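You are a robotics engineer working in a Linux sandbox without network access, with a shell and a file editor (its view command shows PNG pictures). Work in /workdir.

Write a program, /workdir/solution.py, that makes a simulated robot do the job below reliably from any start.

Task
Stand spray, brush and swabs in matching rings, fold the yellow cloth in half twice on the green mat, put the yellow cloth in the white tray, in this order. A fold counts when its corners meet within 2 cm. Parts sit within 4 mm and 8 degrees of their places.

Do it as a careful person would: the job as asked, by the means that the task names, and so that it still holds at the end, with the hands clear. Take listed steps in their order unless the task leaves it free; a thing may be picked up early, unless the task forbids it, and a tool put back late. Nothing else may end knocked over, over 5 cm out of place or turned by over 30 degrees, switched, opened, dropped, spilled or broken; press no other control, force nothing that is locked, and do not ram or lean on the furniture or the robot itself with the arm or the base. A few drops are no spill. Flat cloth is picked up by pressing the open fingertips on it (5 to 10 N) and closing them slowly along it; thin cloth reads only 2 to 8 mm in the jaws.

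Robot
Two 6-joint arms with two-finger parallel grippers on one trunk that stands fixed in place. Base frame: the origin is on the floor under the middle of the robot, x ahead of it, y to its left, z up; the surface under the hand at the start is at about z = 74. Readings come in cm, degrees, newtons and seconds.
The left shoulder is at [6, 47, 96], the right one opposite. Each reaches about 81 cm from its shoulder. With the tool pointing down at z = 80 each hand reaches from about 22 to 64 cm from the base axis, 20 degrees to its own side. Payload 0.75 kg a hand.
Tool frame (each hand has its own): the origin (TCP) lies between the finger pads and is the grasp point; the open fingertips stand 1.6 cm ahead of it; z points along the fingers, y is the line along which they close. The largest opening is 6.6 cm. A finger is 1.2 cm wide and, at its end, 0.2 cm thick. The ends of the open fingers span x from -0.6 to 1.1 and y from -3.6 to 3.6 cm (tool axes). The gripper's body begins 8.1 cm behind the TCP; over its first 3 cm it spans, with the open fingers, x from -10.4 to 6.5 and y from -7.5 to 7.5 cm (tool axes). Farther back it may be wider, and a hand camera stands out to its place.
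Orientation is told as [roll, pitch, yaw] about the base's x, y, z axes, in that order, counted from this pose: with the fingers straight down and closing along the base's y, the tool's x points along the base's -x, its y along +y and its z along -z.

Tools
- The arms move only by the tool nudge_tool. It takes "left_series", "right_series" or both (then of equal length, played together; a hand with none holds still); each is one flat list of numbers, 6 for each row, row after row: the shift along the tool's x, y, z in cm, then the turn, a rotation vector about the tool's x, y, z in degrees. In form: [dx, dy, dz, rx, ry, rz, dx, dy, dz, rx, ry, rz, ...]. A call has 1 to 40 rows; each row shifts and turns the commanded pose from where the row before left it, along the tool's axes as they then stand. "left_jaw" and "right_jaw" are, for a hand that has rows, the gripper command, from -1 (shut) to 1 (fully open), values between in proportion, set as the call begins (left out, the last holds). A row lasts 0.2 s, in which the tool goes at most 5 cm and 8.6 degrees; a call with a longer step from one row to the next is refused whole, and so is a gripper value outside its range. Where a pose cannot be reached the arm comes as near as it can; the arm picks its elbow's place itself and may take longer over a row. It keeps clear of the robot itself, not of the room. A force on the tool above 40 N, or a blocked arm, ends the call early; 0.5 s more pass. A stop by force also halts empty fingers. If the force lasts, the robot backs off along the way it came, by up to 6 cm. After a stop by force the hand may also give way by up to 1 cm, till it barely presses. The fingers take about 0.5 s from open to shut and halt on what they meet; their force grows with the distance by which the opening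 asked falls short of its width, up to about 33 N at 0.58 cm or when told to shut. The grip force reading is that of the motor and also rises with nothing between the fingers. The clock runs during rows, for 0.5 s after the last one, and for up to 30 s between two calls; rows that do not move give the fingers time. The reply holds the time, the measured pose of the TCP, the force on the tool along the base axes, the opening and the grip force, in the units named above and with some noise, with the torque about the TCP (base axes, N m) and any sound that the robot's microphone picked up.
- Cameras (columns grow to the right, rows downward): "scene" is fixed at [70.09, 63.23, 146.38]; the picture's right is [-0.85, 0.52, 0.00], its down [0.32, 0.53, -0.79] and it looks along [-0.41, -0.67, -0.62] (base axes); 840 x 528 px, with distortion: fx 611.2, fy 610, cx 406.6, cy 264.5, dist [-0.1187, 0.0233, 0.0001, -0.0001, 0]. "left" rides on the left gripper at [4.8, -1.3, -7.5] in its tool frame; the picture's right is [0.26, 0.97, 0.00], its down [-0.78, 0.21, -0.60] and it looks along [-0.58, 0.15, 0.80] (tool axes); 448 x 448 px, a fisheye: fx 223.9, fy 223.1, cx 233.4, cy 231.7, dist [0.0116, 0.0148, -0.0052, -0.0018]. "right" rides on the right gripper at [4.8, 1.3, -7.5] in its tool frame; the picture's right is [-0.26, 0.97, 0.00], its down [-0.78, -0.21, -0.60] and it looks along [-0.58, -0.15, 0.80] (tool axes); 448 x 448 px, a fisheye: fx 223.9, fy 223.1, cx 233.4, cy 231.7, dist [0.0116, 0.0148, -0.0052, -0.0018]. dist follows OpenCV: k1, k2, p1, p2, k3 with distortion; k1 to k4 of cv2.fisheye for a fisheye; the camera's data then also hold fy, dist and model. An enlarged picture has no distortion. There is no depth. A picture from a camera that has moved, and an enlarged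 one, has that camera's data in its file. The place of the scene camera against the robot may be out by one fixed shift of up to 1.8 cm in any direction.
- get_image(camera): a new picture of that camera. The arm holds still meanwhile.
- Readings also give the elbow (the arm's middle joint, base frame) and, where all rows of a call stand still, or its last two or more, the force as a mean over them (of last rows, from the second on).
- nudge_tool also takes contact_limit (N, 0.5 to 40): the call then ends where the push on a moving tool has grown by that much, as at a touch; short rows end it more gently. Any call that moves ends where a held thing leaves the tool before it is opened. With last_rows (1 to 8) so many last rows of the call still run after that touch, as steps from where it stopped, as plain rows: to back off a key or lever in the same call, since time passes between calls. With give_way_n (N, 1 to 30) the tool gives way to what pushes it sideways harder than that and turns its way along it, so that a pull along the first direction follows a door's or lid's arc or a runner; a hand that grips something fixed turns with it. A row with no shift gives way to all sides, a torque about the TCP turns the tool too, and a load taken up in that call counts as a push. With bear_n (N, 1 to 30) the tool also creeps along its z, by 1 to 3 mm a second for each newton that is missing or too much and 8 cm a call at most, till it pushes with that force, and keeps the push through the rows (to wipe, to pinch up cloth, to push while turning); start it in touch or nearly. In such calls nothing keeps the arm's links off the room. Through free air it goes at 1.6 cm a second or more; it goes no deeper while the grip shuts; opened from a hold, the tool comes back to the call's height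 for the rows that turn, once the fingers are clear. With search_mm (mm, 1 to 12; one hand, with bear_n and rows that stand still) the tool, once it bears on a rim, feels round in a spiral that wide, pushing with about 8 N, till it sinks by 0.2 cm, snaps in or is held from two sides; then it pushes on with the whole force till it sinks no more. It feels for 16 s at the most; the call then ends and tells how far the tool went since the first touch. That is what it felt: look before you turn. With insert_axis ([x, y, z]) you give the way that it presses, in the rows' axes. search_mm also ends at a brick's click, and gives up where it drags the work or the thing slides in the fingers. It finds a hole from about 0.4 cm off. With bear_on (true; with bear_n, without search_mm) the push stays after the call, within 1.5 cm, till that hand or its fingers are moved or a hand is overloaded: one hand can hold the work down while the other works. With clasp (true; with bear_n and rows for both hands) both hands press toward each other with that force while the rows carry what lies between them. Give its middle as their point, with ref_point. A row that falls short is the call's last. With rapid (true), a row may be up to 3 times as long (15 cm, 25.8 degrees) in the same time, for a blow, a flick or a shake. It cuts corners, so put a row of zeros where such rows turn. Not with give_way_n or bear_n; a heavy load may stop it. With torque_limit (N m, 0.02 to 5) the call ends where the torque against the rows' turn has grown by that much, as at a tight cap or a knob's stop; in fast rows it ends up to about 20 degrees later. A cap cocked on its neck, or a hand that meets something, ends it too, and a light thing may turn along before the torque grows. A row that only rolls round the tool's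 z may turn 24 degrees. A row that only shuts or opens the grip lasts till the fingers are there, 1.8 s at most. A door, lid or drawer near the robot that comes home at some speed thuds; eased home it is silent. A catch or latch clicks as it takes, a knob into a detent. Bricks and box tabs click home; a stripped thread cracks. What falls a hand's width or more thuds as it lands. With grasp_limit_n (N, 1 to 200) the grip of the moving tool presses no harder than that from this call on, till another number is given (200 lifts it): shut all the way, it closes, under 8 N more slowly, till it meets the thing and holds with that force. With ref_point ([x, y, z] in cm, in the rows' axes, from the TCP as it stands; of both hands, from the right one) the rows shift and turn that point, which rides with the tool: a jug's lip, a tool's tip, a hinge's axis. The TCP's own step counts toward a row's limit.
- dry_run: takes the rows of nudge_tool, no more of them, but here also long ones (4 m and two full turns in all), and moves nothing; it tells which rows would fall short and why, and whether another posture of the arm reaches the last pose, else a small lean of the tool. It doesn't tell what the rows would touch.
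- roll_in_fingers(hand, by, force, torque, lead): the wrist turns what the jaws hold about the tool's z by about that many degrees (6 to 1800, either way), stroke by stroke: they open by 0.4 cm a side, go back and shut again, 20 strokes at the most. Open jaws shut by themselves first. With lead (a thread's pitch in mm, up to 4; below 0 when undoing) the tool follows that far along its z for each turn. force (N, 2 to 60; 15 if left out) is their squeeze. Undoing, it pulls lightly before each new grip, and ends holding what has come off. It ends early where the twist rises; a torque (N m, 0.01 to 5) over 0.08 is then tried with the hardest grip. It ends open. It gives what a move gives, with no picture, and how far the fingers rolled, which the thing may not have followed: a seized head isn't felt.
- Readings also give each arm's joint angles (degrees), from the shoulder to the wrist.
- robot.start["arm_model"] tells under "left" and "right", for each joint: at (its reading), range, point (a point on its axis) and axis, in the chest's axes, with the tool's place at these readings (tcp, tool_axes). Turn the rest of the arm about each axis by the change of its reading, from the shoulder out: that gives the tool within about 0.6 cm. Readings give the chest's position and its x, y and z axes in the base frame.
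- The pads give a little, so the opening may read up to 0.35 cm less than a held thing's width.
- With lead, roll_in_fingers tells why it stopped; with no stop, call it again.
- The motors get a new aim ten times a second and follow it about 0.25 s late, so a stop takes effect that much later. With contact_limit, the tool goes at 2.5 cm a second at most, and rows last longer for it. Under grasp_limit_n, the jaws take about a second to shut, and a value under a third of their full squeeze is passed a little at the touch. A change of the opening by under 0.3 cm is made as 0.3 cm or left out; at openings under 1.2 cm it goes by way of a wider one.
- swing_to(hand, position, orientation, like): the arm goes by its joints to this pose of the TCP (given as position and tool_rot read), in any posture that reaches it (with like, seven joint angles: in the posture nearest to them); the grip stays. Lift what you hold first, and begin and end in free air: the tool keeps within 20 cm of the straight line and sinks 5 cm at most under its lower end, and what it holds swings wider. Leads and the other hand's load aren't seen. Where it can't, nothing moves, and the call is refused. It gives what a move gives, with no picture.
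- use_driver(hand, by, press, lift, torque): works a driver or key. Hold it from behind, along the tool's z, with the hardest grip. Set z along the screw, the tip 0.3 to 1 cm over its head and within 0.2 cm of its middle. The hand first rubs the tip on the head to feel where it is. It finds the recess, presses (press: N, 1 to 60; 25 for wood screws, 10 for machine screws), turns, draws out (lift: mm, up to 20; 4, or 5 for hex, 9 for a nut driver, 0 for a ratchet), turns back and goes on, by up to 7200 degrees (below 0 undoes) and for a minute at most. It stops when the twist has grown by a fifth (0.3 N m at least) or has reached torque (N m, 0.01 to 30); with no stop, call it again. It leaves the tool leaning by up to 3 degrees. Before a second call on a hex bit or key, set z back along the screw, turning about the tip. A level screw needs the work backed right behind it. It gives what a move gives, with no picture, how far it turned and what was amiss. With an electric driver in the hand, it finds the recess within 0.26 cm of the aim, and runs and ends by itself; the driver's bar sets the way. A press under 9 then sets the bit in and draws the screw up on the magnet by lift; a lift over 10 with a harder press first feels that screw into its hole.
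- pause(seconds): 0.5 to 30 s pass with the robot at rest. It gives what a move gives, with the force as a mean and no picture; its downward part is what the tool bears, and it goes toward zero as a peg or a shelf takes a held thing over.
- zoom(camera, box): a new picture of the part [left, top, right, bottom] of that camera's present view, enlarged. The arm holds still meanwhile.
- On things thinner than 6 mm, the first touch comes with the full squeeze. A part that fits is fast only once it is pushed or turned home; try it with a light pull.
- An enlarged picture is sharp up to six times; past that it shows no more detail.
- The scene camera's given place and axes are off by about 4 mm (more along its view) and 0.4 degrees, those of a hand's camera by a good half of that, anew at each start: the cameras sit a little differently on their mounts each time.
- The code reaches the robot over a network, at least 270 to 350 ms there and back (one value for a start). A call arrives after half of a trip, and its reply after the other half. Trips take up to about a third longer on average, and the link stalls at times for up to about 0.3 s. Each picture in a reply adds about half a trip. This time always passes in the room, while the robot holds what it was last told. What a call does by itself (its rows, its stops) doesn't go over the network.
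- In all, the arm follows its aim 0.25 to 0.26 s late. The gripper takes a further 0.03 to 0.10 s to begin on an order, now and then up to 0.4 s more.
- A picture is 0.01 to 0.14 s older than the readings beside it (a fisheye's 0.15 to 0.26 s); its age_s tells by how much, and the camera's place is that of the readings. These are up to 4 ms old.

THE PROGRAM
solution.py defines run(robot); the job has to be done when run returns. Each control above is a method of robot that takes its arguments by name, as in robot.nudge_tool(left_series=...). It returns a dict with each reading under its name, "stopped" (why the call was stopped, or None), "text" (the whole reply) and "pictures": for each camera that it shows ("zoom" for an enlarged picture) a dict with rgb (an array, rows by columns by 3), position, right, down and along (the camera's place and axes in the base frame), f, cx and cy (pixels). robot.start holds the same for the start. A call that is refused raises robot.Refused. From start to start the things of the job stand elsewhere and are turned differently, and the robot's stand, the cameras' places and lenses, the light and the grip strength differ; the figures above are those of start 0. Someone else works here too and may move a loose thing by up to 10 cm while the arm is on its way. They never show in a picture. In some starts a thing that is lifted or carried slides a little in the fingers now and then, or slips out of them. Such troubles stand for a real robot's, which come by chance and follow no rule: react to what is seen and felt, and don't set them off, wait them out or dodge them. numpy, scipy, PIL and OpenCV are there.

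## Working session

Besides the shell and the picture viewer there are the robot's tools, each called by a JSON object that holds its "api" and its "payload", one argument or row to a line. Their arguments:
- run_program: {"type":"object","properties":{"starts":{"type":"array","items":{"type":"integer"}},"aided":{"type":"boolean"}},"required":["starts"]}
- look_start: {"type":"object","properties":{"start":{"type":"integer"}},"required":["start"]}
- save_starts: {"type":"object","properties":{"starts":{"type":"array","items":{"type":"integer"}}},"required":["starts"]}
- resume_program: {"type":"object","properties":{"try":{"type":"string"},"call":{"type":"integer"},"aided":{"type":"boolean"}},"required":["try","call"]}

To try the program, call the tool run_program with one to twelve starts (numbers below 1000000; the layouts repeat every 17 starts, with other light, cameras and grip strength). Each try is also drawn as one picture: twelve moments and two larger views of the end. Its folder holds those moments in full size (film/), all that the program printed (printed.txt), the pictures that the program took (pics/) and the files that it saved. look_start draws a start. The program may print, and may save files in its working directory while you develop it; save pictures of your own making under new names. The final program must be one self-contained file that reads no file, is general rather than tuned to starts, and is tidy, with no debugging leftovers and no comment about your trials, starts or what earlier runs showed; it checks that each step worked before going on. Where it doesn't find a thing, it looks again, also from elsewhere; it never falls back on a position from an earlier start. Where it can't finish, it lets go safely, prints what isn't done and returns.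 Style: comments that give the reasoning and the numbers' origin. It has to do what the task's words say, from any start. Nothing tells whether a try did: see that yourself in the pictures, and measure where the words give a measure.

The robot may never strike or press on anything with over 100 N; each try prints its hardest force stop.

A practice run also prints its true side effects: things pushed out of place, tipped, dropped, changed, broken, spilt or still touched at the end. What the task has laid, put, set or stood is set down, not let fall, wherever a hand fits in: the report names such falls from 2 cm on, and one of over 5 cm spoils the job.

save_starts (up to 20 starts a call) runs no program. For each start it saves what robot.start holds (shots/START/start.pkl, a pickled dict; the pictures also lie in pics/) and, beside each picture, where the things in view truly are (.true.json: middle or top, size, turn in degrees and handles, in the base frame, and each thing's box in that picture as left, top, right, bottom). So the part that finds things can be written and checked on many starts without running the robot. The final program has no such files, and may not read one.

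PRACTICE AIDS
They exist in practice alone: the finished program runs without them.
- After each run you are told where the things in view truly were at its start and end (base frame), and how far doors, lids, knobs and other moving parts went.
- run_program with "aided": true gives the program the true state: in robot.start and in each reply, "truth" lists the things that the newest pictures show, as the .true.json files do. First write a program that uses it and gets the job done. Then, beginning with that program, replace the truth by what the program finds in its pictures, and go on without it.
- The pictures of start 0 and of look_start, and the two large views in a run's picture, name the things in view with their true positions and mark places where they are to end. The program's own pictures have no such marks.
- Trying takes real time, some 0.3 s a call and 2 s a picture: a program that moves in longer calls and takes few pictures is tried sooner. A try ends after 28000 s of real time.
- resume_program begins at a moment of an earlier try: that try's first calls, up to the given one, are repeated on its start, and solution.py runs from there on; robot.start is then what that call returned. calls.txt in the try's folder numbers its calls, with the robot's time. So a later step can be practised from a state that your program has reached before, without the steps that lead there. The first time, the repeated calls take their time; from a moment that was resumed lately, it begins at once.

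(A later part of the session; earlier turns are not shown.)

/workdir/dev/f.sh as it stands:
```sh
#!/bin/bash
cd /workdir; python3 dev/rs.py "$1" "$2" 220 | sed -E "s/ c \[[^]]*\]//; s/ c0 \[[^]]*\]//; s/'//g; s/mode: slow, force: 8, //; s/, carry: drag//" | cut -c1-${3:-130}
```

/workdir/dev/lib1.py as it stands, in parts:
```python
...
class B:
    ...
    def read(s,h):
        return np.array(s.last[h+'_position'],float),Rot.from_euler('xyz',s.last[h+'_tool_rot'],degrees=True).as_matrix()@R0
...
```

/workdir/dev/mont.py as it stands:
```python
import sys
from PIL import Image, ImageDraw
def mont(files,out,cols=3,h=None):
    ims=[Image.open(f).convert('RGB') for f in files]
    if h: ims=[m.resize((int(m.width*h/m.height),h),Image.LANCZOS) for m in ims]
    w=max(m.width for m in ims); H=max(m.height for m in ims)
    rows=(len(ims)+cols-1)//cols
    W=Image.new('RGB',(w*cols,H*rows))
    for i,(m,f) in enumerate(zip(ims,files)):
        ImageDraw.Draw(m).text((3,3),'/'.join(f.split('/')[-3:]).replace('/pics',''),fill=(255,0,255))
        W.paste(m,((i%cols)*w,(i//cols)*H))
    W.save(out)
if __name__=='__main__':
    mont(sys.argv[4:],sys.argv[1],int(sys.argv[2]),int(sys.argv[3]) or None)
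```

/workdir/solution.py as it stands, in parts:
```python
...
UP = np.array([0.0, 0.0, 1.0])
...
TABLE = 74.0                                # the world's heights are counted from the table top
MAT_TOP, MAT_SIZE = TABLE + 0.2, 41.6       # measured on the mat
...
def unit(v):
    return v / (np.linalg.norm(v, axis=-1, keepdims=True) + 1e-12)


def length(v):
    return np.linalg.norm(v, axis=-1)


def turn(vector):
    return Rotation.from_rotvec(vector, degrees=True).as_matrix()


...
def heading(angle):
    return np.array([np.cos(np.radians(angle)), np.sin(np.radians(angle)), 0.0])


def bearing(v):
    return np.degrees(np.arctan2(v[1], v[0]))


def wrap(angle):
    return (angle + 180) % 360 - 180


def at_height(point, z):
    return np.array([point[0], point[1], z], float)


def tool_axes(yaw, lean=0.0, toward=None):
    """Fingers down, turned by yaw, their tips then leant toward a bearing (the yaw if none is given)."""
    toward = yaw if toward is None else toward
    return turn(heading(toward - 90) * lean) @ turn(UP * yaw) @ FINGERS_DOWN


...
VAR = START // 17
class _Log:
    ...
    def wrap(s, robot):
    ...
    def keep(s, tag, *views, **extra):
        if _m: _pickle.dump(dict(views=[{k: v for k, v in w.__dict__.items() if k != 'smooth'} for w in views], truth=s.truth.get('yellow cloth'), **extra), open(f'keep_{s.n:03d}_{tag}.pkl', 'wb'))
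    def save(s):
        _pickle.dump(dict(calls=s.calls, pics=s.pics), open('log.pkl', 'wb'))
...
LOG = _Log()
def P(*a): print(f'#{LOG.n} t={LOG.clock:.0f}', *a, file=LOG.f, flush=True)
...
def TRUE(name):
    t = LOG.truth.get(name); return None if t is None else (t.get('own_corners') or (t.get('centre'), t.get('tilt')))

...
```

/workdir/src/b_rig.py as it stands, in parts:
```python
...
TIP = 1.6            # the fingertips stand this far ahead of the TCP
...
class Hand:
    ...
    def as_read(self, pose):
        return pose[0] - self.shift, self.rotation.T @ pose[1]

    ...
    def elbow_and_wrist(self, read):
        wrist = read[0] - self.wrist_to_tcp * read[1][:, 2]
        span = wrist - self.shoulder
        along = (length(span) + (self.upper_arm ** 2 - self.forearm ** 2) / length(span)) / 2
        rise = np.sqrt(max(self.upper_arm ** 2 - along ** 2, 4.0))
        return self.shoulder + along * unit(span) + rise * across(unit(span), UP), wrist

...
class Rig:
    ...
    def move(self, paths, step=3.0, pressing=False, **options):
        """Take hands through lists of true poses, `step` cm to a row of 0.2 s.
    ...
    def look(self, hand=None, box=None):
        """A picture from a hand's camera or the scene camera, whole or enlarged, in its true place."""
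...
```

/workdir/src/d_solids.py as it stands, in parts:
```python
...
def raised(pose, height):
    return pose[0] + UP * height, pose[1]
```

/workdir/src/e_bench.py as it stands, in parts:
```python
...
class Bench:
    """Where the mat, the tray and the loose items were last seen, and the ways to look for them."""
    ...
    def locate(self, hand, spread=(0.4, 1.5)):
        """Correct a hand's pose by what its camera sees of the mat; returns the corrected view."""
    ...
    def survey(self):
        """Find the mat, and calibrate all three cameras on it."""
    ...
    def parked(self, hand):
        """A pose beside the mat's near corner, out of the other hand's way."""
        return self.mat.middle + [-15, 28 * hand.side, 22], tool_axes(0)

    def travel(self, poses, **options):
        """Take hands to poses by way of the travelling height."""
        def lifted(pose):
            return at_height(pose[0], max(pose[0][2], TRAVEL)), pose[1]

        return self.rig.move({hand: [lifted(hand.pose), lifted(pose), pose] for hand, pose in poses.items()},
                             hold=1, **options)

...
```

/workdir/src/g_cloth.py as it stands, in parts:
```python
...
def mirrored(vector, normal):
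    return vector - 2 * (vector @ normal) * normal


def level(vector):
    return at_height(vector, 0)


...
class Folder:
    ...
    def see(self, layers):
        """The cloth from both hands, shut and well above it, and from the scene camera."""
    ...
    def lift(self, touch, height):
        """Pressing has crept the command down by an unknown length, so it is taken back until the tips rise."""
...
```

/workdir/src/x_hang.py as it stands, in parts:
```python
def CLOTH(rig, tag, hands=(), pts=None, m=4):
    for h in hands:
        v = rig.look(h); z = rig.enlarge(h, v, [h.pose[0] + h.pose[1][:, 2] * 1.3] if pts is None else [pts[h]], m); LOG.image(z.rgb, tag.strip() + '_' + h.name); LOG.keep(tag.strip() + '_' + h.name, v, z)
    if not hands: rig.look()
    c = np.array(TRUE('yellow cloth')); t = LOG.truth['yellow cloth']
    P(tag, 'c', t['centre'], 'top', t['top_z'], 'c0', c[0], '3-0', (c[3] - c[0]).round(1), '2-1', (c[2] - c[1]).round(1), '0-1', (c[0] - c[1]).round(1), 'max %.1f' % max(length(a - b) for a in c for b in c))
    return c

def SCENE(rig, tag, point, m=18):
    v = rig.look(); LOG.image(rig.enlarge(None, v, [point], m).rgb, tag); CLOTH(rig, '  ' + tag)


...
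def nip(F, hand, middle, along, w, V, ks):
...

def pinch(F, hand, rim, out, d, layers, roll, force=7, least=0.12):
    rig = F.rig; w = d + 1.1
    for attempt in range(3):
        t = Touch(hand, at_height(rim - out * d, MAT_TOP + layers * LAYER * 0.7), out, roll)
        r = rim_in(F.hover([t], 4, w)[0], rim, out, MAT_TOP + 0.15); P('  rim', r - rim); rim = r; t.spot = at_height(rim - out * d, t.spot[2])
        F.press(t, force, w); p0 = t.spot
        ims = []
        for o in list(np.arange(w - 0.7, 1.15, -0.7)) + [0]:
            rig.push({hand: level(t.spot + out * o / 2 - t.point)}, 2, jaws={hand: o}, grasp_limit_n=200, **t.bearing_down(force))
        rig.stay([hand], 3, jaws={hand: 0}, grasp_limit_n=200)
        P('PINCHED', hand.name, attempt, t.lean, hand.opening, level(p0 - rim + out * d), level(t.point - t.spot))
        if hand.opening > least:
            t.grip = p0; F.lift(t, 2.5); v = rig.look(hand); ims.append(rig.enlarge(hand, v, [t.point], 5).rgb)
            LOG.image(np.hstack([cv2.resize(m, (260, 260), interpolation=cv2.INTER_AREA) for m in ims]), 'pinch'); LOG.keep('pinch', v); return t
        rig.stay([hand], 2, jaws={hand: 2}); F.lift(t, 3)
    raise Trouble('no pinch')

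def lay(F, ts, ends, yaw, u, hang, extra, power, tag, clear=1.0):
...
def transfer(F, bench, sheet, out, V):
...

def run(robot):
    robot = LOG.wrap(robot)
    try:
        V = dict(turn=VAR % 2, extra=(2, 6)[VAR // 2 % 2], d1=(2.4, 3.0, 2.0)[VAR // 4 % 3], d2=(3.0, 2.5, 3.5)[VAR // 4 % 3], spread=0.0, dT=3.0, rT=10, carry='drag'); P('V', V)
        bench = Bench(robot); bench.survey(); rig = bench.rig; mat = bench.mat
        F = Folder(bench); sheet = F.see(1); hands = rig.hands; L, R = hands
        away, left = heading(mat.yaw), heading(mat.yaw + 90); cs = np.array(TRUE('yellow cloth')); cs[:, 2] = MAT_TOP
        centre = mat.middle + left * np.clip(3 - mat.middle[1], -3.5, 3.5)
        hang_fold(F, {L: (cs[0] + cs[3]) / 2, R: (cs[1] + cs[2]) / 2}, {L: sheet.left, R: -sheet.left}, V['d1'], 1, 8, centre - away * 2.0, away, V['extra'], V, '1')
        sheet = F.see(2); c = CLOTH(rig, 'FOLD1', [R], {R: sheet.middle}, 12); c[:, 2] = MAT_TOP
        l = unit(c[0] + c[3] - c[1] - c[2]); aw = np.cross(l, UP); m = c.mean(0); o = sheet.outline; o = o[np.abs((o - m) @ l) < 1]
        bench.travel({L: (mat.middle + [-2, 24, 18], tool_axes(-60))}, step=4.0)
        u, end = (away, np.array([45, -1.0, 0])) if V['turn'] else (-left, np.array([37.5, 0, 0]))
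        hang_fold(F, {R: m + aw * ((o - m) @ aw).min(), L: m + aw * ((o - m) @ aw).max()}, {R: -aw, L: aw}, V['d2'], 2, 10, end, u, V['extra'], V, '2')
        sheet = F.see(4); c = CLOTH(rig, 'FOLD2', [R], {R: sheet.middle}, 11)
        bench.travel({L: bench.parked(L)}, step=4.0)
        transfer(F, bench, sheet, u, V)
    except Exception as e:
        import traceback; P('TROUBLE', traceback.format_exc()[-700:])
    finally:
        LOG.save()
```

View /tmp/m.png

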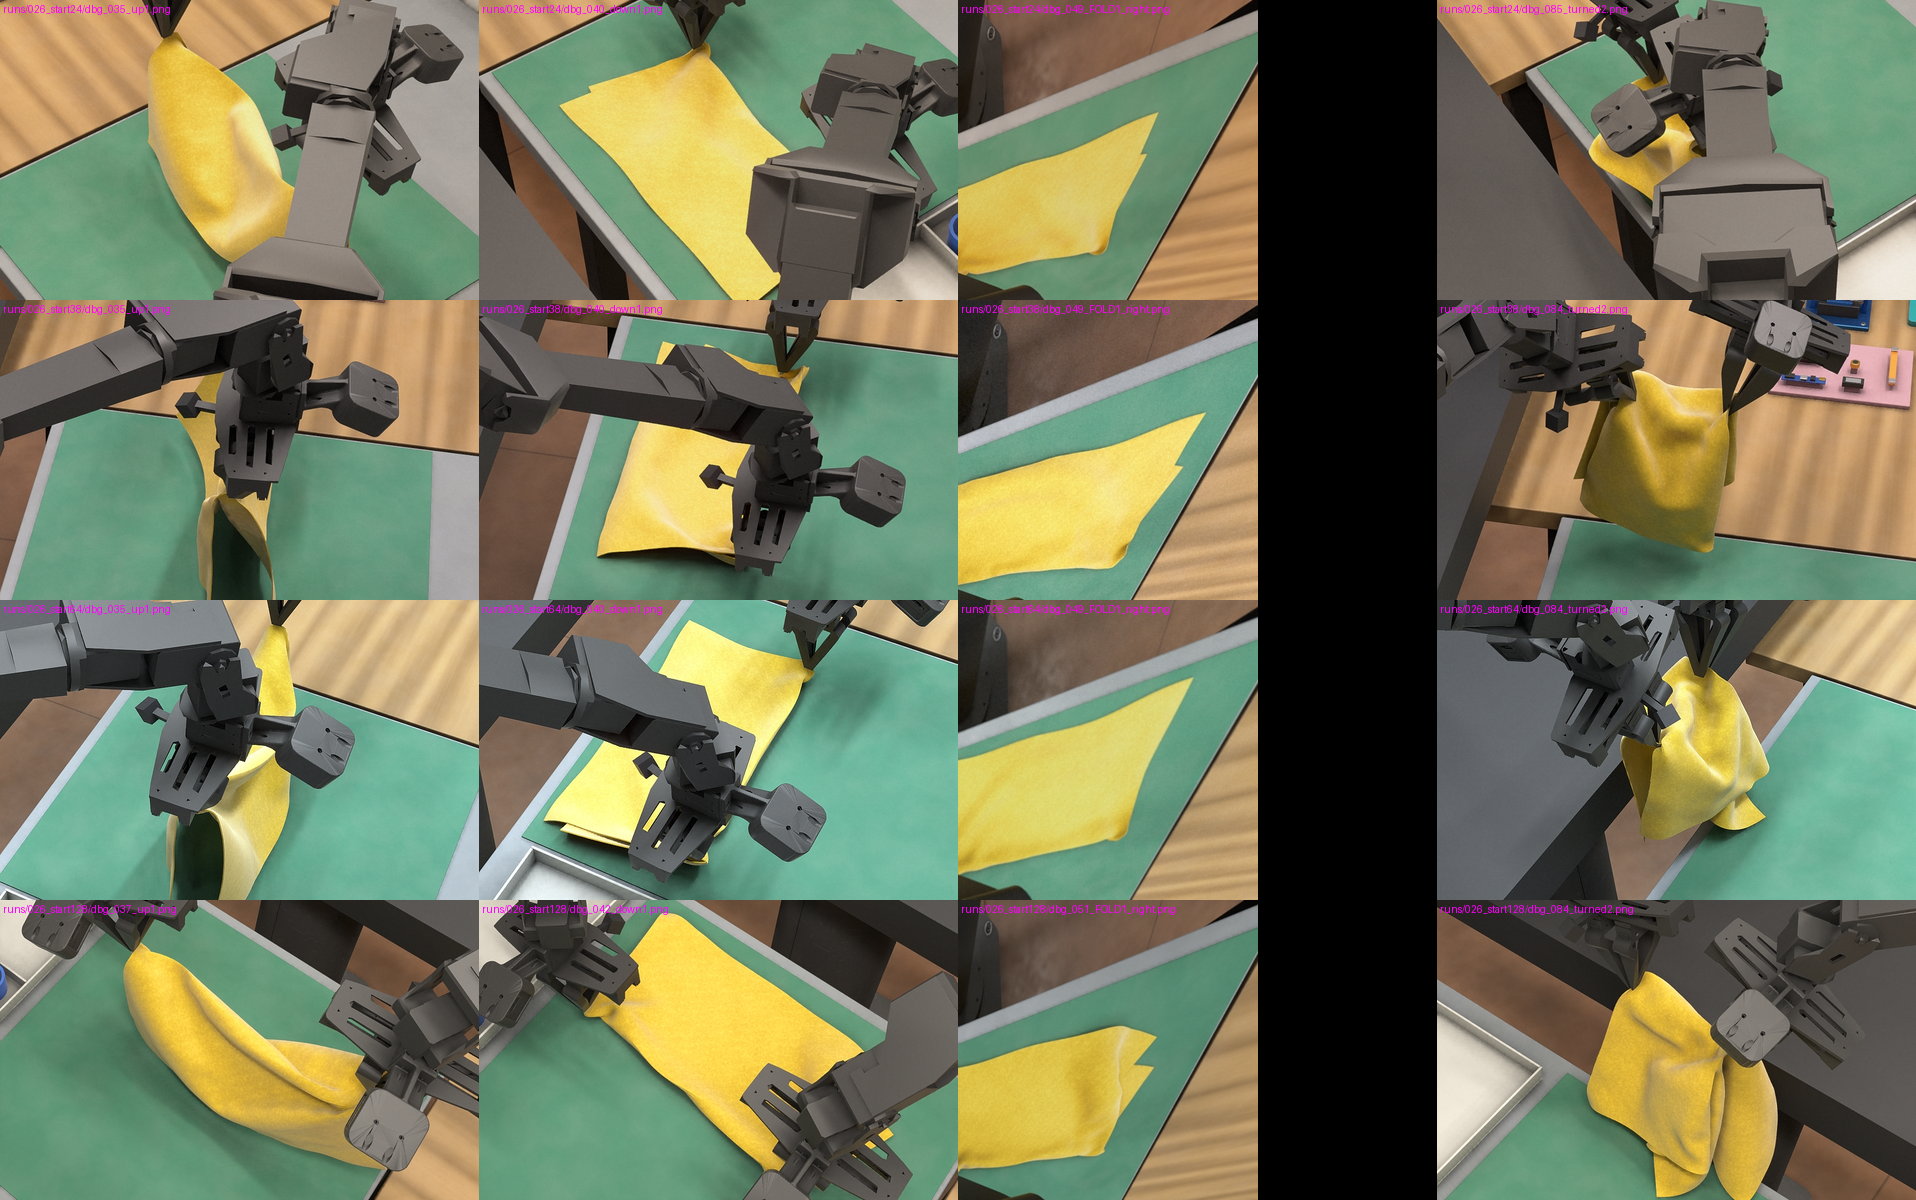

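```bash
cd /workdir; for r in 022 023 024; do echo RUN $r; for s in 0 24 38 64 70 100 105 128 141 153 177 191; do echo -n "$s "; grep -E ' V ' runs/${r}_start$s/out.txt | sed -E "s/.*V \{//; s/'//g; s/mode: slow, force: 8, //; s/, dT.*//" | tr '\n' ' ' | cut -c1-90 | tr '\n' ' '; grep -E 'PINCHED' runs/${r}_start$s/out.txt | head -1 | awk '{printf "%s gap %s ", $4,$7}';  grep -E 'FOLD2' runs/${r}_start$s/out.txt | sed -E 's/.* 3-0/3-0/; s/ +/ /g' ; done; done; python3 dev/mont.py /tmp/m.png 6 230 $(for r in 022 023 024; do for s in 0 24 38 64 70 100 105 128 141 153 177 191; do ls runs/${r}_start$s/dbg_*FOLD2_*.png | head -1; done; done)
```

```text
RUN 022
0 mode: slow, force: 5, e: 5.5, H: 17, fwd: 0, carry: drag}  right gap 0.29 3-0 [ 1.6 -0.2 0. ] 2-1 [ 1.9 -0.2 0.5] 0-1 [ 3. -3.3 0.1] max 5.8
24 mode: steps, force: 5, e: 5.5, H: 12, fwd: 6, carry: drag}  right gap 0.0 3-0 [ 1.2 0.2 -0.2] 2-1 [-0.1 -4.4 2.1] 0-1 [-1.2 -8.3 -0.4] max 8.4
38 mode: slow, force: 9, e: 5.5, H: 8, fwd: 8, carry: drag}  right gap 0.78 3-0 [ 0.6 -0.8 -0.2] 2-1 [ -6.5 -24.7 -0.4] 0-1 [-2.4 -5.5 -0.2] max 25.5
64 mode: steps, force: 9, e: 8, H: 17, fwd: 0, carry: drag}  right gap 0.67 3-0 [ 1.7 1.2 -0.2] 2-1 [-1.1 -1.7 -5.1] 0-1 [-0.9 -3.5 -4.9] max 6.1
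70 mode: slow, force: 5, e: 8, H: 12, fwd: 6, carry: drag}  right gap 0.7 3-0 [ 0.6 -0.4 -0.2] 2-1 [-0.4 -1.1 0.1] 0-1 [ 0.2 -0.9 -0.2] max 1.6
100 mode: steps, force: 5, e: 8, H: 8, fwd: 8, carry: drag}  right gap 0.3 3-0 [ 0.2 -1.9 0. ] 2-1 [3.2 0.6 1.8] 0-1 [ 2.6 -2.4 0. ] max 5.2
105 mode: slow, force: 9, e: 5.5, H: 17, fwd: 0, carry: hang}  right gap 0.23 3-0 [ 0.9 0.1 -0.2] 2-1 [ 0.6 -0.9 0.3] 0-1 [ 0.5 -4. -0.1] max 4.2
128 mode: steps, force: 9, e: 5.5, H: 12, fwd: 6, carry: hang}  right gap 0.0 3-0 [10.6 16.3 -0.1] 2-1 [1.7 1.2 0.2] 0-1 [-4.3 14.3 0.3] max 31.2
141 mode: slow, force: 5, e: 5.5, H: 8, fwd: 8, carry: hang}  right gap 0.8 3-0 [ 1.4 0.2 -0.2] 2-1 [ -9.5 -21.5 -4.3] 0-1 [-3.7 -7. -1.2] max 23.9
153 mode: steps, force: 5, e: 8, H: 17, fwd: 0, carry: hang}  right gap 0.27 3-0 [ 0.5 -0.6 -0.2] 2-1 [ 0.5 -1. 1.4] 0-1 [ 1.3 -3.6 0.2] max 4.6
177 mode: slow, force: 9, e: 8, H: 12, fwd: 6, carry: hang}  right gap 0.26 3-0 [ 0.9 -0.3 -0.1] 2-1 [-4.5 1.1 2.1] 0-1 [-2.4 -0.7 -0.1] max 5.1
191 mode: steps, force: 9, e: 8, H: 8, fwd: 8, carry: hang}  right gap 0.29 3-0 [ 0.6 -0.3 -0.1] 2-1 [ 0.6 -1.2 0.2] 0-1 [ 1.7 -6.6 0.1] max 7.3
RUN 023
0 e: 8.0, H: 6, roll: 45, d: 2.4, carry: drag}  left gap 0.19 3-0 [ 1.9 2.1 -0.1] 2-1 [ -8.3 -20.3 -1.8] 0-1 [-3.6 -0.1 -1.1] max 23.3
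24 38 64 70 100 105 128 141 153 177 191 RUN 024
0 e: 8.0, H: 8, roll: 5.5, d: 3.2, short: 0.3, carry: drag}  right gap 0.74 3-0 [2.7 3.9 0.1] 2-1 [ 1.2 -22.7 1.8] 0-1 [-3.5 -0.5 -0.8] max 26.3
24 e: 6.0, H: 8, roll: 5.5, d: 3.2, short: 0.3, carry: drag}  right gap 0.58 3-0 [ 0.3 0.4 -0.2] 2-1 [-2.2 -1.6 0.5] 0-1 [-1. -0.2 -0.8] max 2.8
38 e: 8.0, H: 11, roll: 5.5, d: 3.2, short: 0.3, carry: drag}  right gap 0.68 3-0 [-3.5 4.4 -4. ] 2-1 [ 5. -16.7 -5.4] 0-1 [ 0.3 1.8 -5.4] max 24.7
64 e: 6.0, H: 11, roll: 5.5, d: 3.2, short: 0.3, carry: drag}  right gap 0.61 3-0 [ 0. -1. -0.2] 2-1 [ 1.8 -0.4 2.1] 0-1 [ 0. 0.8 -0.3] max 3.2
70 e: 8.0, H: 8, roll: 8, d: 3.2, short: 0.3, carry: drag}  right gap 0.68 3-0 [ 0.5 0.6 -0.2] 2-1 [-2.5 -1.6 -0.4] 0-1 [-1.3 -0.5 -0.4] max 3.0
100 e: 6.0, H: 8, roll: 8, d: 3.2, short: 0.3, carry: drag}  right gap 0.22 3-0 [ 2. 0.7 -0.1] 2-1 [-0.6 -4.6 -0.1] 0-1 [-2.1 -0.8 -0.8] max 4.6
105 e: 8.0, H: 11, roll: 8, d: 3.2, short: 0.3, carry: drag}  right gap 0.4 3-0 [ 0.6 -0.8 -0.2] 2-1 [-3.5 2.2 1.6] 0-1 [-5.5 3.5 0. ] max 6.5
128 e: 6.0, H: 11, roll: 8, d: 3.2, short: 0.3, carry: drag}  right gap 0.24 3-0 [ 1.1 -0.2 -0.2] 2-1 [ 1.2 -1.5 0. ] 0-1 [-0.1 0.2 -0.3] max 2.2
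141 e: 8.0, H: 8, roll: 11, d: 3.2, short: 0.3, carry: drag}  right gap 0.28 3-0 [ 0.4 -1.4 -0.2] 2-1 [3. 0.5 0.8] 0-1 [ 0.9 1.3 -0.1] max 3.1
153 e: 6.0, H: 8, roll: 11, d: 3.2, short: 0.3, carry: drag}  right gap 0.29 3-0 [ 0.4 -2. -0.1] 2-1 [4. 0.2 2.2] 0-1 [ 1.3 1.4 -0.1] max 4.6
177 e: 8.0, H: 11, roll: 11, d: 3.2, short: 0.3, carry: drag}  right gap 0.29 3-0 [ 0.5 -0.4 -0.2] 2-1 [ 0.5 -0.3 0.1] 0-1 [-0.4 1.2 -0.2] max 1.8
191 e: 6.0, H: 11, roll: 11, d: 3.2, short: 0.3, carry: drag}  right gap 0.26 3-0 [ 1.3 0.7 -0.1] 2-1 [ 0. -1.6 0.2] 0-1 [-0.5 -0.4 -0.2] max 2.1grep: runs/023_start24/out.txt: No such file or directory
grep: runs/023_start24/out.txt: No such file or directory
grep: runs/023_start24/out.txt: No such file or directory
grep: runs/023_start38/out.txt: No such file or directory
grep: runs/023_start38/out.txt: No such file or directory
grep: runs/023_start38/out.txt: No such file or directory
grep: runs/023_start64/out.txt: No such file or directory
grep: runs/023_start64/out.txt: No such file or directory
grep: runs/023_start64/out.txt: No such file or directory
grep: runs/023_start70/out.txt: No such file or directory
grep: runs/023_start70/out.txt: No such file or directory
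grep: runs/023_start70/out.txt: No such file or directory
grep: runs/023_start100/out.txt: No such file or directory
grep: runs/023_start100/out.txt: No such file or directory
grep: runs/023_start100/out.txt: No such file or directory
grep: runs/023_start105/out.txt: No such file or directory
grep: runs/023_start105/out.txt: No such file or directory
grep: runs/023_start105/out.txt: No such file or directory
grep: runs/023_start128/out.txt: No such file or directory
grep: runs/023_start128/out.txt: No such file or directory
grep: runs/023_start128/out.txt: No such file or directory
grep: runs/023_start141/out.txt: No such file or directory
grep: runs/023_start141/out.txt: No such file or directory
grep: runs/023_start141/out.txt: No such file or directory
grep: runs/023_start153/out.txt: No such file or directory
grep: runs/023_start153/out.txt: No such file or directory
grep: runs/023_start153/out.txt: No such file or directory
grep: runs/023_start177/out.txt: No such file or directory
grep: runs/023_start177/out.txt: No such file or directory
grep: runs/023_start177/out.txt: No such file or directory
grep: runs/023_start191/out.txt: No such file or directory
grep: runs/023_start191/out.txt: No such file or directory
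grep: runs/023_start191/out.txt: No such file or directory
ls: cannot access 'runs/023_start24/dbg_*FOLD2_*.png': No such file or directory
ls: cannot access 'runs/023_start38/dbg_*FOLD2_*.png': No such file or directory
ls: cannot access 'runs/023_start64/dbg_*FOLD2_*.png': No such file or directory
ls: cannot access 'runs/023_start70/dbg_*FOLD2_*.png': No such file or directory
ls: cannot access 'runs/023_start100/dbg_*FOLD2_*.png': No such file or directory
ls: cannot access 'runs/023_start105/dbg_*FOLD2_*.png': No such file or directory
ls: cannot access 'runs/023_start128/dbg_*FOLD2_*.png': No such file or directory
ls: cannot access 'runs/023_start141/dbg_*FOLD2_*.png': No such file or directory
ls: cannot access 'runs/023_start153/dbg_*FOLD2_*.png': No such file or directory
ls: cannot access 'runs/023_start177/dbg_*FOLD2_*.png': No such file or directory
ls: cannot access 'runs/023_start191/dbg_*FOLD2_*.png': No such file or directory
```

View /tmp/m.png

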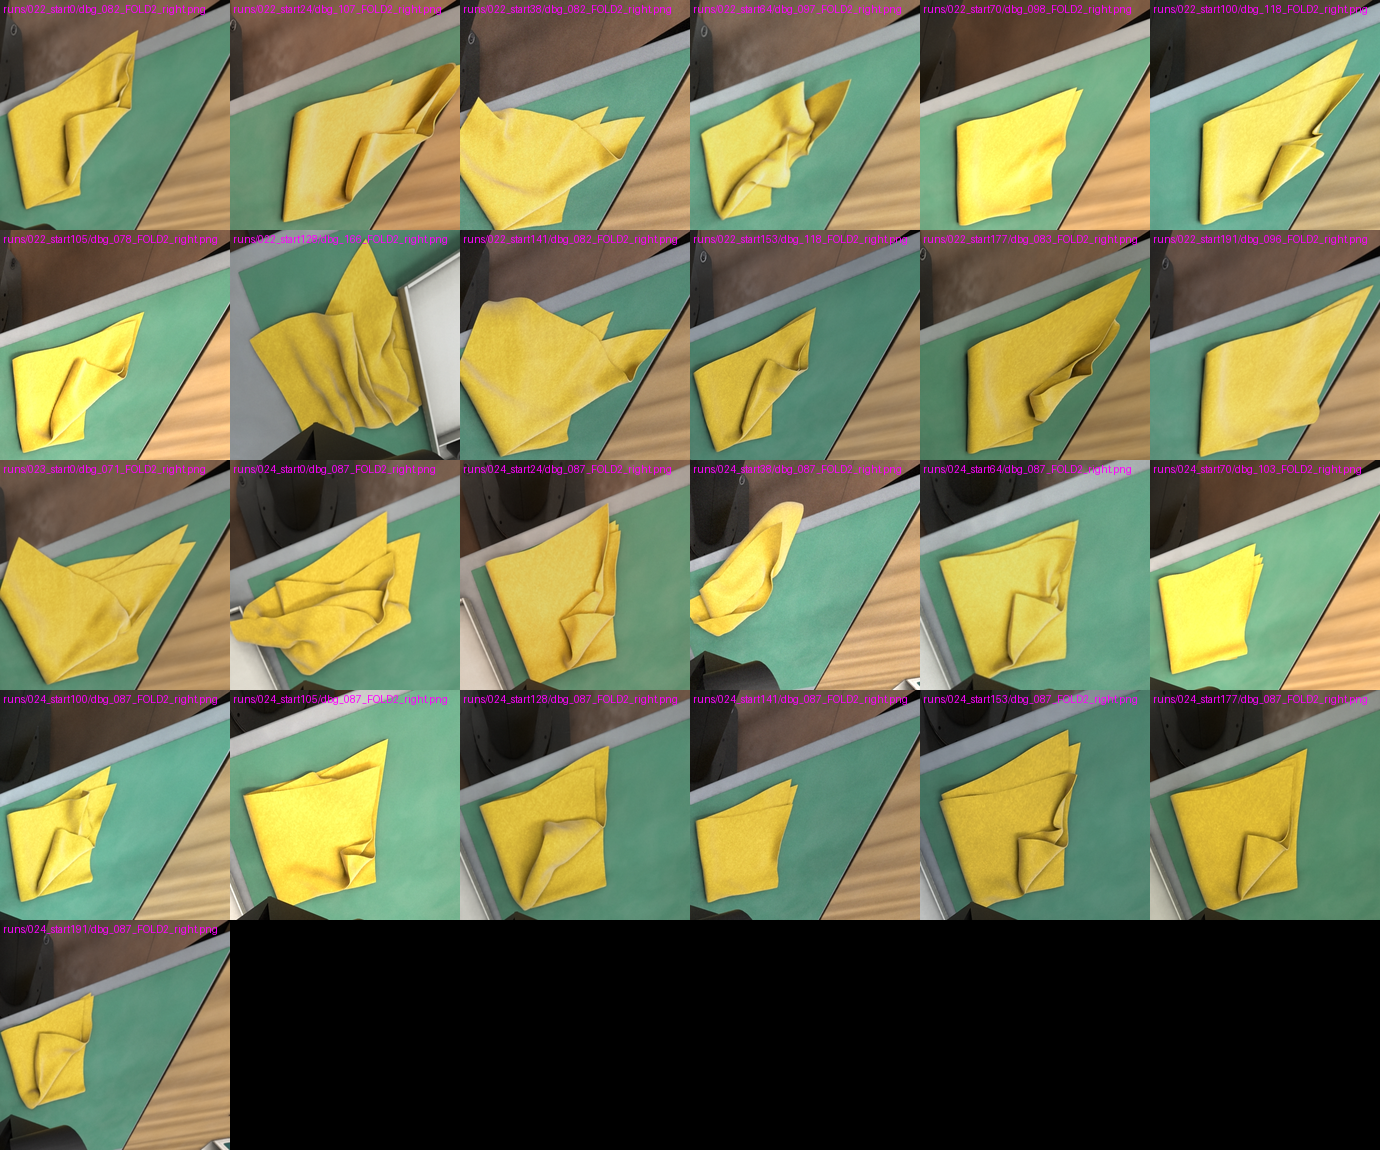

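```bash
cd /workdir; for r in 024; do for s in 24 64 70 100 105 128 141 153 177 191; do echo "$s $(grep -E 'PINCHED' runs/${r}_start$s/out.txt | tail -1 | awk '{printf "lean %s gap %s ", $6,$7}') $(grep -E 'FOLD1' runs/${r}_start$s/out.txt | sed -E 's/.* 3-0/F1 3-0/; s/ +/ /g; s/0-1.*//')";  grep -E 'FOLD2|TRAY' runs/${r}_start$s/out.txt | sed -E 's/.* 3-0/   3-0/; s/\[ +/[/g; s/ +/ /g' ; done; done; python3 dev/mont.py /tmp/m.png 5 230 $(for r in 024; do for s in 24 64 70 100 105 128 141 153 177 191; do ls runs/${r}_start$s/dbg_*TRAY_*.png | head -1; done; done)
```

```text
24 lean 0 gap 0.73  F1 3-0 [ 0.5 0.3 -0.2] 2-1 [-2.4 0.5 -0.1] 
 3-0 [0.3 0.4 -0.2] 2-1 [-2.2 -1.6 0.5] 0-1 [-1. -0.2 -0.8] max 2.8
 3-0 [0. 0.1 -0.2] 2-1 [-1.4 -3.1 0.9] 0-1 [-1.1 0.1 -0.8] max 3.8
64 lean 0 gap 0.82  F1 3-0 [ 0. -1. -0.2] 2-1 [ 0.5 -1. -0.1] 
 3-0 [0. -1. -0.2] 2-1 [1.8 -0.4 2.1] 0-1 [0. 0.8 -0.3] max 3.2
 3-0 [0.2 -0.7 -0.2] 2-1 [0.9 0.1 0. ] 0-1 [-0.3 1.8 -0.3] max 2.1
70 lean 0 gap 0.7  F1 3-0 [ 0.5 0.3 -0.2] 2-1 [-2.6 0.4 -0.1] 
 3-0 [0.5 0.6 -0.2] 2-1 [-2.5 -1.6 -0.4] 0-1 [-1.3 -0.5 -0.4] max 3.0
 3-0 [0.2 0.2 -0.3] 2-1 [-3.9 -3.9 -0.6] 0-1 [-1.2 0.1 -0.3] max 5.5
100 lean 0 gap 0.33  F1 3-0 [ 0.3 -1. -0.2] 2-1 [ 0.2 -0.6 -0.1] 
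 3-0 [2. 0.7 -0.1] 2-1 [-0.6 -4.6 -0.1] 0-1 [-2.1 -0.8 -0.8] max 4.6
 3-0 [1.6 1.5 -1.1] 2-1 [-0.1 -4.3 0. ] 0-1 [-1.1 -0.9 0.4] max 5.0
105 lean 0 gap 0.82  F1 3-0 [-0.1 -1.8 -0.1] 2-1 [ 2.4 -1.5 0. ] 
 3-0 [0.6 -0.8 -0.2] 2-1 [-3.5 2.2 1.6] 0-1 [-5.5 3.5 0. ] max 6.5
 3-0 [0.6 -1. -0.2] 2-1 [-3.5 1.2 1.6] 0-1 [-5.6 3.1 0. ] max 6.4
128 lean 0 gap 0.31  F1 3-0 [ 0.2 -1.3 -0.2] 2-1 [ 0.7 -1.2 -0.1] 
 3-0 [1.1 -0.2 -0.2] 2-1 [1.2 -1.5 0. ] 0-1 [-0.1 0.2 -0.3] max 2.2
 3-0 [0.8 0. -0.2] 2-1 [0.9 -1.3 0.1] 0-1 [-0.6 1.3 -0.2] max 3.0
141 lean 0 gap 0.8  F1 3-0 [ 0.1 -2.1 -0.1] 2-1 [ 3.1 -2.1 0. ] 
 3-0 [0.4 -1.4 -0.2] 2-1 [3. 0.5 0.8] 0-1 [0.9 1.3 -0.1] max 3.1
 3-0 [0.5 -1.3 -1.2] 2-1 [2.9 0.5 0.5] 0-1 [1. 2.9 0.9] max 3.2
153 lean 0 gap 0.29  F1 3-0 [ 0.1 -2.6 -0.1] 2-1 [ 3.4 -1.8 0. ] 
 3-0 [0.4 -2. -0.1] 2-1 [4. 0.2 2.2] 0-1 [1.3 1.4 -0.1] max 4.6
 3-0 [0.7 -2. -0.1] 2-1 [2.2 0.5 -1.2] 0-1 [0.2 1.8 -2.1] max 2.8
177 lean 0 gap 0.83  F1 3-0 [ 0.2 -1.1 -0.2] 2-1 [ 0.5 -1. -0.1] 
 3-0 [0.5 -0.4 -0.2] 2-1 [0.5 -0.3 0.1] 0-1 [-0.4 1.2 -0.2] max 1.8
 3-0 [0.7 -0.2 -0.2] 2-1 [0.3 -0.6 0.1] 0-1 [-0.6 2.3 -0.2] max 3.1
191 lean 0 gap 0.74  F1 3-0 [ 0.2 -1. -0.2] 2-1 [ 0. -0.9 -0.2] 
 3-0 [1.3 0.7 -0.1] 2-1 [0. -1.6 0.2] 0-1 [-0.5 -0.4 -0.2] max 2.1
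 3-0 [1.3 0.8 -0.2] 2-1 [0.1 -1.3 0.1] 0-1 [-0.4 0.5 -0.2] max 2.8
```

View /tmp/m.png

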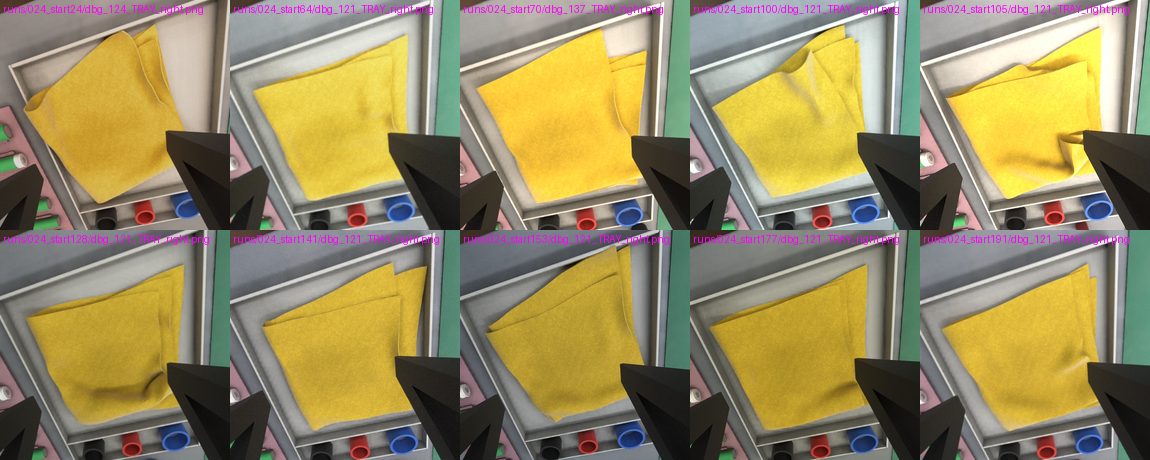

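```bash
cd /workdir/src; cp x_hang.py old/x_hang_026.py; cp old/x_hang_025.py x_hang.py; python3 - <<'E'
s=open('x_hang.py').read()
s=s.replace("""def pinch(F, hand, rim, out, d, layers, roll, force=7, least=0.12):""","""def pinch(F, hand, rim, out, d, layers, roll, force=7, least=0.12, stance=None, lift=2.5):""")
s=s.replace("""out, roll)
        r = rim_in""","""out, roll)
        if stance:
            t.yaw, t.lean = stance; t.axes = turn(np.cross(UP, out) * roll) @ tool_axes(*stance); t.tip = np.array([np.clip(0.06 * t.lean, -0.6, 0.6), 0, TIP]); t.roll = roll
        r = rim_in""")
s=s.replace("F.lift(t, 2.5); v = rig.look(hand)","F.lift(t, lift); v = rig.look(hand)")
a=s.index('def run(robot):')
s=s[:a]+'''def rolled(t, point, roll):
    for more in range(0, 50):
        pose = t.pose(point, turn(np.cross(UP, t.out) * (roll - more * t.hand.side)) @ tool_axes(t.yaw, t.lean))
        if length(t.hand.elbow_and_wrist(t.hand.as_read(pose))[1] - t.hand.shoulder) < 58.6: break
    return pose

def flip2(F, bench, sheet, V):
    rig, R, L, mat = F.rig, bench.right, bench.left, bench.mat; o = sheet.outline
    c = np.array(TRUE('yellow cloth')); c[:, 2] = MAT_TOP; a, b = (c[1] + c[2]) / 2, (c[0] + c[3]) / 2
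    left = unit(b - a); away = np.cross(left, UP); yaw = bearing(away)
    wide = ((o[np.abs((o - a) @ left - 2.5) < 1] - a) @ away).max()
    def rim(e):
        m = a + away * e; return m - left * ((o[np.abs((o - m) @ away) < 1] - m) @ -left).max()
    bench.travel({R: (at_height([40, -24], TABLE + 18), tool_axes(0)), L: (at_height([32, 5], TABLE + 18), tool_axes(-90))}, step=4.0)
    rig.move({L: [(L.pose[0], tool_axes(-170))]})
    tL = pinch(F, L, rim(V['e']), -left, V['d'], 2, 10, stance=(yaw + 180, -V['lean']), lift=1.5)
    rig.move({L: [rolled(tL, at_height(tL.grip, MAT_TOP + 1.8), -14)]}, hold=1)
    tR = pinch(F, R, rim(wide - V['e2']), -left, V['d'], 2, 10, stance=(yaw, -3), lift=1.5)
    ts = [tL, tR]; rolls = {L: -14, R: 12}; insets = [level(t.grip - a) for t in ts]; P('  insets', *insets, 'wide %.1f' % wide)
    SCENE(rig, 'both', (tL.point + tR.point) / 2 + UP * 4, 16)
    mid = (tL.grip + tR.grip) / 2; back = -left * (mid[1] + 13)
    rig.move({t.hand: [rolled(t, at_height(t.grip + back * x, MAT_TOP + h), rolls[t.hand]) for x, h in ((0.1, 3), (0.5, 8), (1, V['H']), (1.1, 12))] for t in ts}, step=1.0, hold=1)
    SCENE(rig, 'pulled', (tL.point + tR.point) / 2 + left * 9 - UP * 5, 17); LOG.keep('pulled', bench.locate(L), bench.locate(R), rig.look())
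    c2 = np.array(TRUE('yellow cloth')); b2 = (c2[0] + c2[3]) / 2; P('  dragged', level(b2 - b), b2, L.opening, R.opening)
    ends = [at_height(b2 + mirrored(i, left) + left * V['over'], MAT_TOP + 1.2) for i in insets]; ps = [t.point for t in ts]
    def pose(k, x):
        f = np.sin(np.pi / 2 * x); g = np.cos(np.pi / 2 * x) ** 1.2
        return rolled(ts[k], at_height(ps[k] + f * (ends[k] - ps[k]), ends[k][2] + g * (ps[k][2] - ends[k][2])), rolls[ts[k].hand] * (1 - 0.5 * x))
    rig.move({t.hand: [pose(k, x) for x in np.linspace(0.07, 0.72, 10)] for k, t in enumerate(ts)}, step=1.2, hold=1); LOG.keep('near', bench.locate(L), bench.locate(R), rig.look())
    rig.move({t.hand: [pose(k, x) for x in np.linspace(0.8, 0.999, 4)] for k, t in enumerate(ts)}, step=0.8, hold=1)
    SCENE(rig, 'down2', (tL.point + tR.point) / 2 - left * 5, 14); P('  moved', level(np.array(TRUE('yellow cloth'))[0] - c2[0]), 'miss', *[t.point - e for t, e in zip(ts, ends)])
    rig.move({h: [(h.pose[0] + left * 0.7 + UP * 0.3, h.pose[1])] for h in rig.hands}, step=0.5, hold=1, jaws={h: 2.6 for h in rig.hands})
    rig.move({h: [raised(h.pose, 5), (h.pose[0] + UP * 12 + left * 8 * h.side, h.pose[1])] for h in rig.hands}, step=1.2)
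    rig.move({L: [(L.pose[0] + left * 6, tool_axes(-90))]})

def run(robot):
    robot = LOG.wrap(robot)
    try:
        V = dict(mode='slow', force=8, w=4.45, e=(3.0, 4.5)[VAR % 2], e2=2.4, lean=(14, 20)[VAR // 2 % 2], H=(17, 20, 14)[VAR // 4 % 3], d=3.2, over=0.5, dT=(2.5, 3.4)[VAR // 3 % 2], rT=12, carry=('drag', 'hang')[VAR // 6]); P('V', V)
        bench = Bench(robot); bench.survey(); rig = bench.rig; mat = bench.mat
        F = Folder(bench); sheet = F.see(1); hands = rig.hands; L, R = hands
        away, left = heading(mat.yaw), heading(mat.yaw + 90); cs = np.array(TRUE('yellow cloth'))
        mids = [(cs[0] + cs[3]) / 2 - sheet.left * 1.6 - sheet.away * 0.1, (cs[1] + cs[2]) / 2 + sheet.left * 1.6 + sheet.away * 0.1]
        ts = [nip(F, h, m, sheet.away, V['w'], V, ks) for h, m, ks in zip(hands, mids, ((0, 3), (1, 2)))]
        half = length(mids[0] - mids[1]) / 2; yaw = wrap(mat.yaw - bearing(ts[0].point - ts[1].point) + 90)
        centre = mat.middle + left * (12 - mat.middle[1])
        ends = [centre - away * 2.5 + left * half * h.side + UP * 0.6 for h in hands]
        lay(F, ts, ends, yaw, away, 16.1 - 2.4, 5, 1.4, '1', 2.0)
        sheet = F.see(2); CLOTH(rig, 'FOLD1', [R], {R: sheet.middle}, 12)
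        flip2(F, bench, sheet, V)
        sheet = F.see(4); c = CLOTH(rig, 'FOLD2', [R], {R: sheet.middle}, 11)
        bench.travel({L: bench.parked(L)}, step=4.0)
        transfer(F, bench, sheet, -left, V)
    except Exception as e:
        import traceback; P('TROUBLE', traceback.format_exc()[-700:])
    finally:
        LOG.save()
'''
open('x_hang.py','w').write(s)
E
./mk.sh b_rig.py c_mat.py d_solids.py e_bench.py f_items.py g_cloth.py x_hang.py; python3 -c "import ast;ast.parse(open('/workdir/solution.py').read())"
```

```text
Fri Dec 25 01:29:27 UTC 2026
```

{"api": "run_program", "payload": {
  "starts": [0,24],
  "aided": true
}}

```text
start 0: the program ran to its end; ended at 215 s after 128 calls; force stops 0; side effects: none; picture: runs/027_start0/film.png
truly, at the start (base frame, cm): screen spray middle [61.4, -45.0, 79.6], turned 40.0 degrees; dust brush middle [69.0, -16.5, 78.2], turned 88.0 degrees; swab tube middle [67.9, -31.0, 78.0], turned -88.0 degrees; yellow cloth middle [46.0, 7.0, 74.3], its own corners [[27.6, 22.0, 74.3], [31.1, -10.2, 74.3], [63.3, -7.4, 74.3], [59.8, 24.8, 74.3]], 100% lying open; green mat top [47.3, 8.0, 74.2], turned 90.0 degrees; white tray top [39.1, -25.0, 74.4], turned 90.0 degrees; battery cell middle [34.8, -43.0, 75.5], turned -90.0 degrees; battery cell middle [38.8, -43.0, 75.5], turned 90.0 degrees; white tray middle [41.8, -25.0, 75.7], turned -90.0 degrees; battery cell middle [42.8, -43.0, 75.5], turned 90.0 degrees; battery cell middle [46.8, -43.0, 75.5], turned -90.0 degrees; cell rest middle [44.8, -43.0, 74.5], turned -90.0 degrees; battery cell middle [50.8, -43.0, 75.5], turned -90.0 degrees; battery cell middle [54.8, -43.0, 75.5], turned 90.0 degrees; lower battery shell middle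 [44.8, -64.0, 74.6], turned -90.0 degrees
truly, at the end (base frame, cm): screen spray middle [61.4, -45.0, 79.6], turned 40.0 degrees; dust brush middle [69.0, -16.5, 78.2], turned 88.0 degrees; swab tube middle [67.9, -31.0, 78.0], turned -88.0 degrees; yellow cloth middle [38.9, -25.5, 74.9], its own corners [[30.8, -17.9, 74.7], [31.2, -17.1, 75.0], [31.7, -18.6, 76.2], [31.1, -18.1, 74.5]], 25% lying open; green mat top [47.3, 8.0, 74.2], turned 90.0 degrees; white tray top [39.1, -25.0, 74.4], turned 90.0 degrees; white tray middle [41.8, -25.0, 75.7], turned -90.0 degrees; battery cell middle [34.8, -43.0, 75.5], turned -90.0 degrees; battery cell middle [38.8, -43.0, 75.5], turned 90.0 degrees; battery cell middle [42.8, -43.0, 75.5], turned 90.0 degrees; cell rest middle [44.8, -43.0, 74.5], turned -90.0 degrees; battery cell middle [46.8, -43.0, 75.5], turned -90.0 degrees; battery cell middle [50.8, -43.0, 75.5], turned -90.0 degrees; battery cell middle [54.8, -43.0, 75.5], turned 90.0 degrees; port board middle [48.8, 58.8, 75.6], turned -90.0 degrees; phone battery middle [48.7, 65.4, 75.7], turned -90.0 degrees

start 24: the program ran to its end; ended at 225 s after 131 calls; force stops 0; side effects: none; picture: runs/027_start24/film.png
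truly, at the start (base frame, cm): screen spray middle [67.1, -28.9, 79.6], turned -89.0 degrees; dust brush middle [61.1, -39.8, 78.2], turned 88.0 degrees; swab tube middle [60.5, -25.8, 78.0], turned -92.0 degrees; yellow cloth middle [49.2, 7.8, 74.3], its own corners [[32.6, 24.6, 74.3], [32.7, -7.7, 74.3], [65.0, -8.3, 74.3], [64.9, 24.0, 74.3]], 100% lying open; green mat top [47.3, 8.0, 74.2], turned 90.0 degrees; white tray top [39.1, -25.0, 74.4], turned 90.0 degrees; minus contact middle [35.6, -83.1, 75.5], turned -90.0 degrees; bridge contact middle [42.2, -83.1, 75.5], turned -90.0 degrees; contact rest middle [44.8, -85.5, 74.5], turned -90.0 degrees; lower battery shell middle [44.8, -64.0, 74.6], turned -90.0 degrees; white tray middle [41.8, -25.0, 75.7], turned -90.0 degrees; upper battery shell middle [56.3, -64.0, 74.7], turned -90.0 degrees; battery cell middle [34.8, -43.0, 75.5], turned -90.0 degrees; battery cell middle [38.8, -43.0, 75.5], turned 90.0 degrees
truly, at the end (base frame, cm): screen spray middle [67.1, -28.9, 79.6], turned -89.0 degrees; dust brush middle [61.1, -39.8, 78.2], turned 88.0 degrees; swab tube middle [60.5, -25.8, 78.0], turned -92.0 degrees; yellow cloth middle [39.1, -27.7, 75.0], its own corners [[29.9, -22.4, 74.7], [29.8, -20.2, 74.7], [31.0, -21.4, 75.3], [30.5, -22.3, 74.5]], 27% lying open; green mat top [47.3, 8.0, 74.2], turned 90.0 degrees; white tray top [39.1, -25.7, 74.4], turned 90.0 degrees; white tray middle [41.8, -25.7, 75.7], turned -90.0 degrees; battery cell middle [34.8, -43.0, 75.5], turned -90.0 degrees; battery cell middle [38.8, -43.0, 75.5], turned 90.0 degrees; battery cell middle [42.8, -43.0, 75.5], turned 90.0 degrees; cell rest middle [44.8, -43.0, 74.5], turned -90.0 degrees; battery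 cell middle [46.8, -43.0, 75.5], turned -90.0 degrees; battery cell middle [50.8, -43.0, 75.5], turned -90.0 degrees; battery cell middle [54.8, -43.0, 75.5], turned 90.0 degrees; port board middle [48.8, 58.8, 75.6], turned -90.0 degrees; loudspeaker middle [54.7, 58.8, 75.7], turned -90.0 degrees
```

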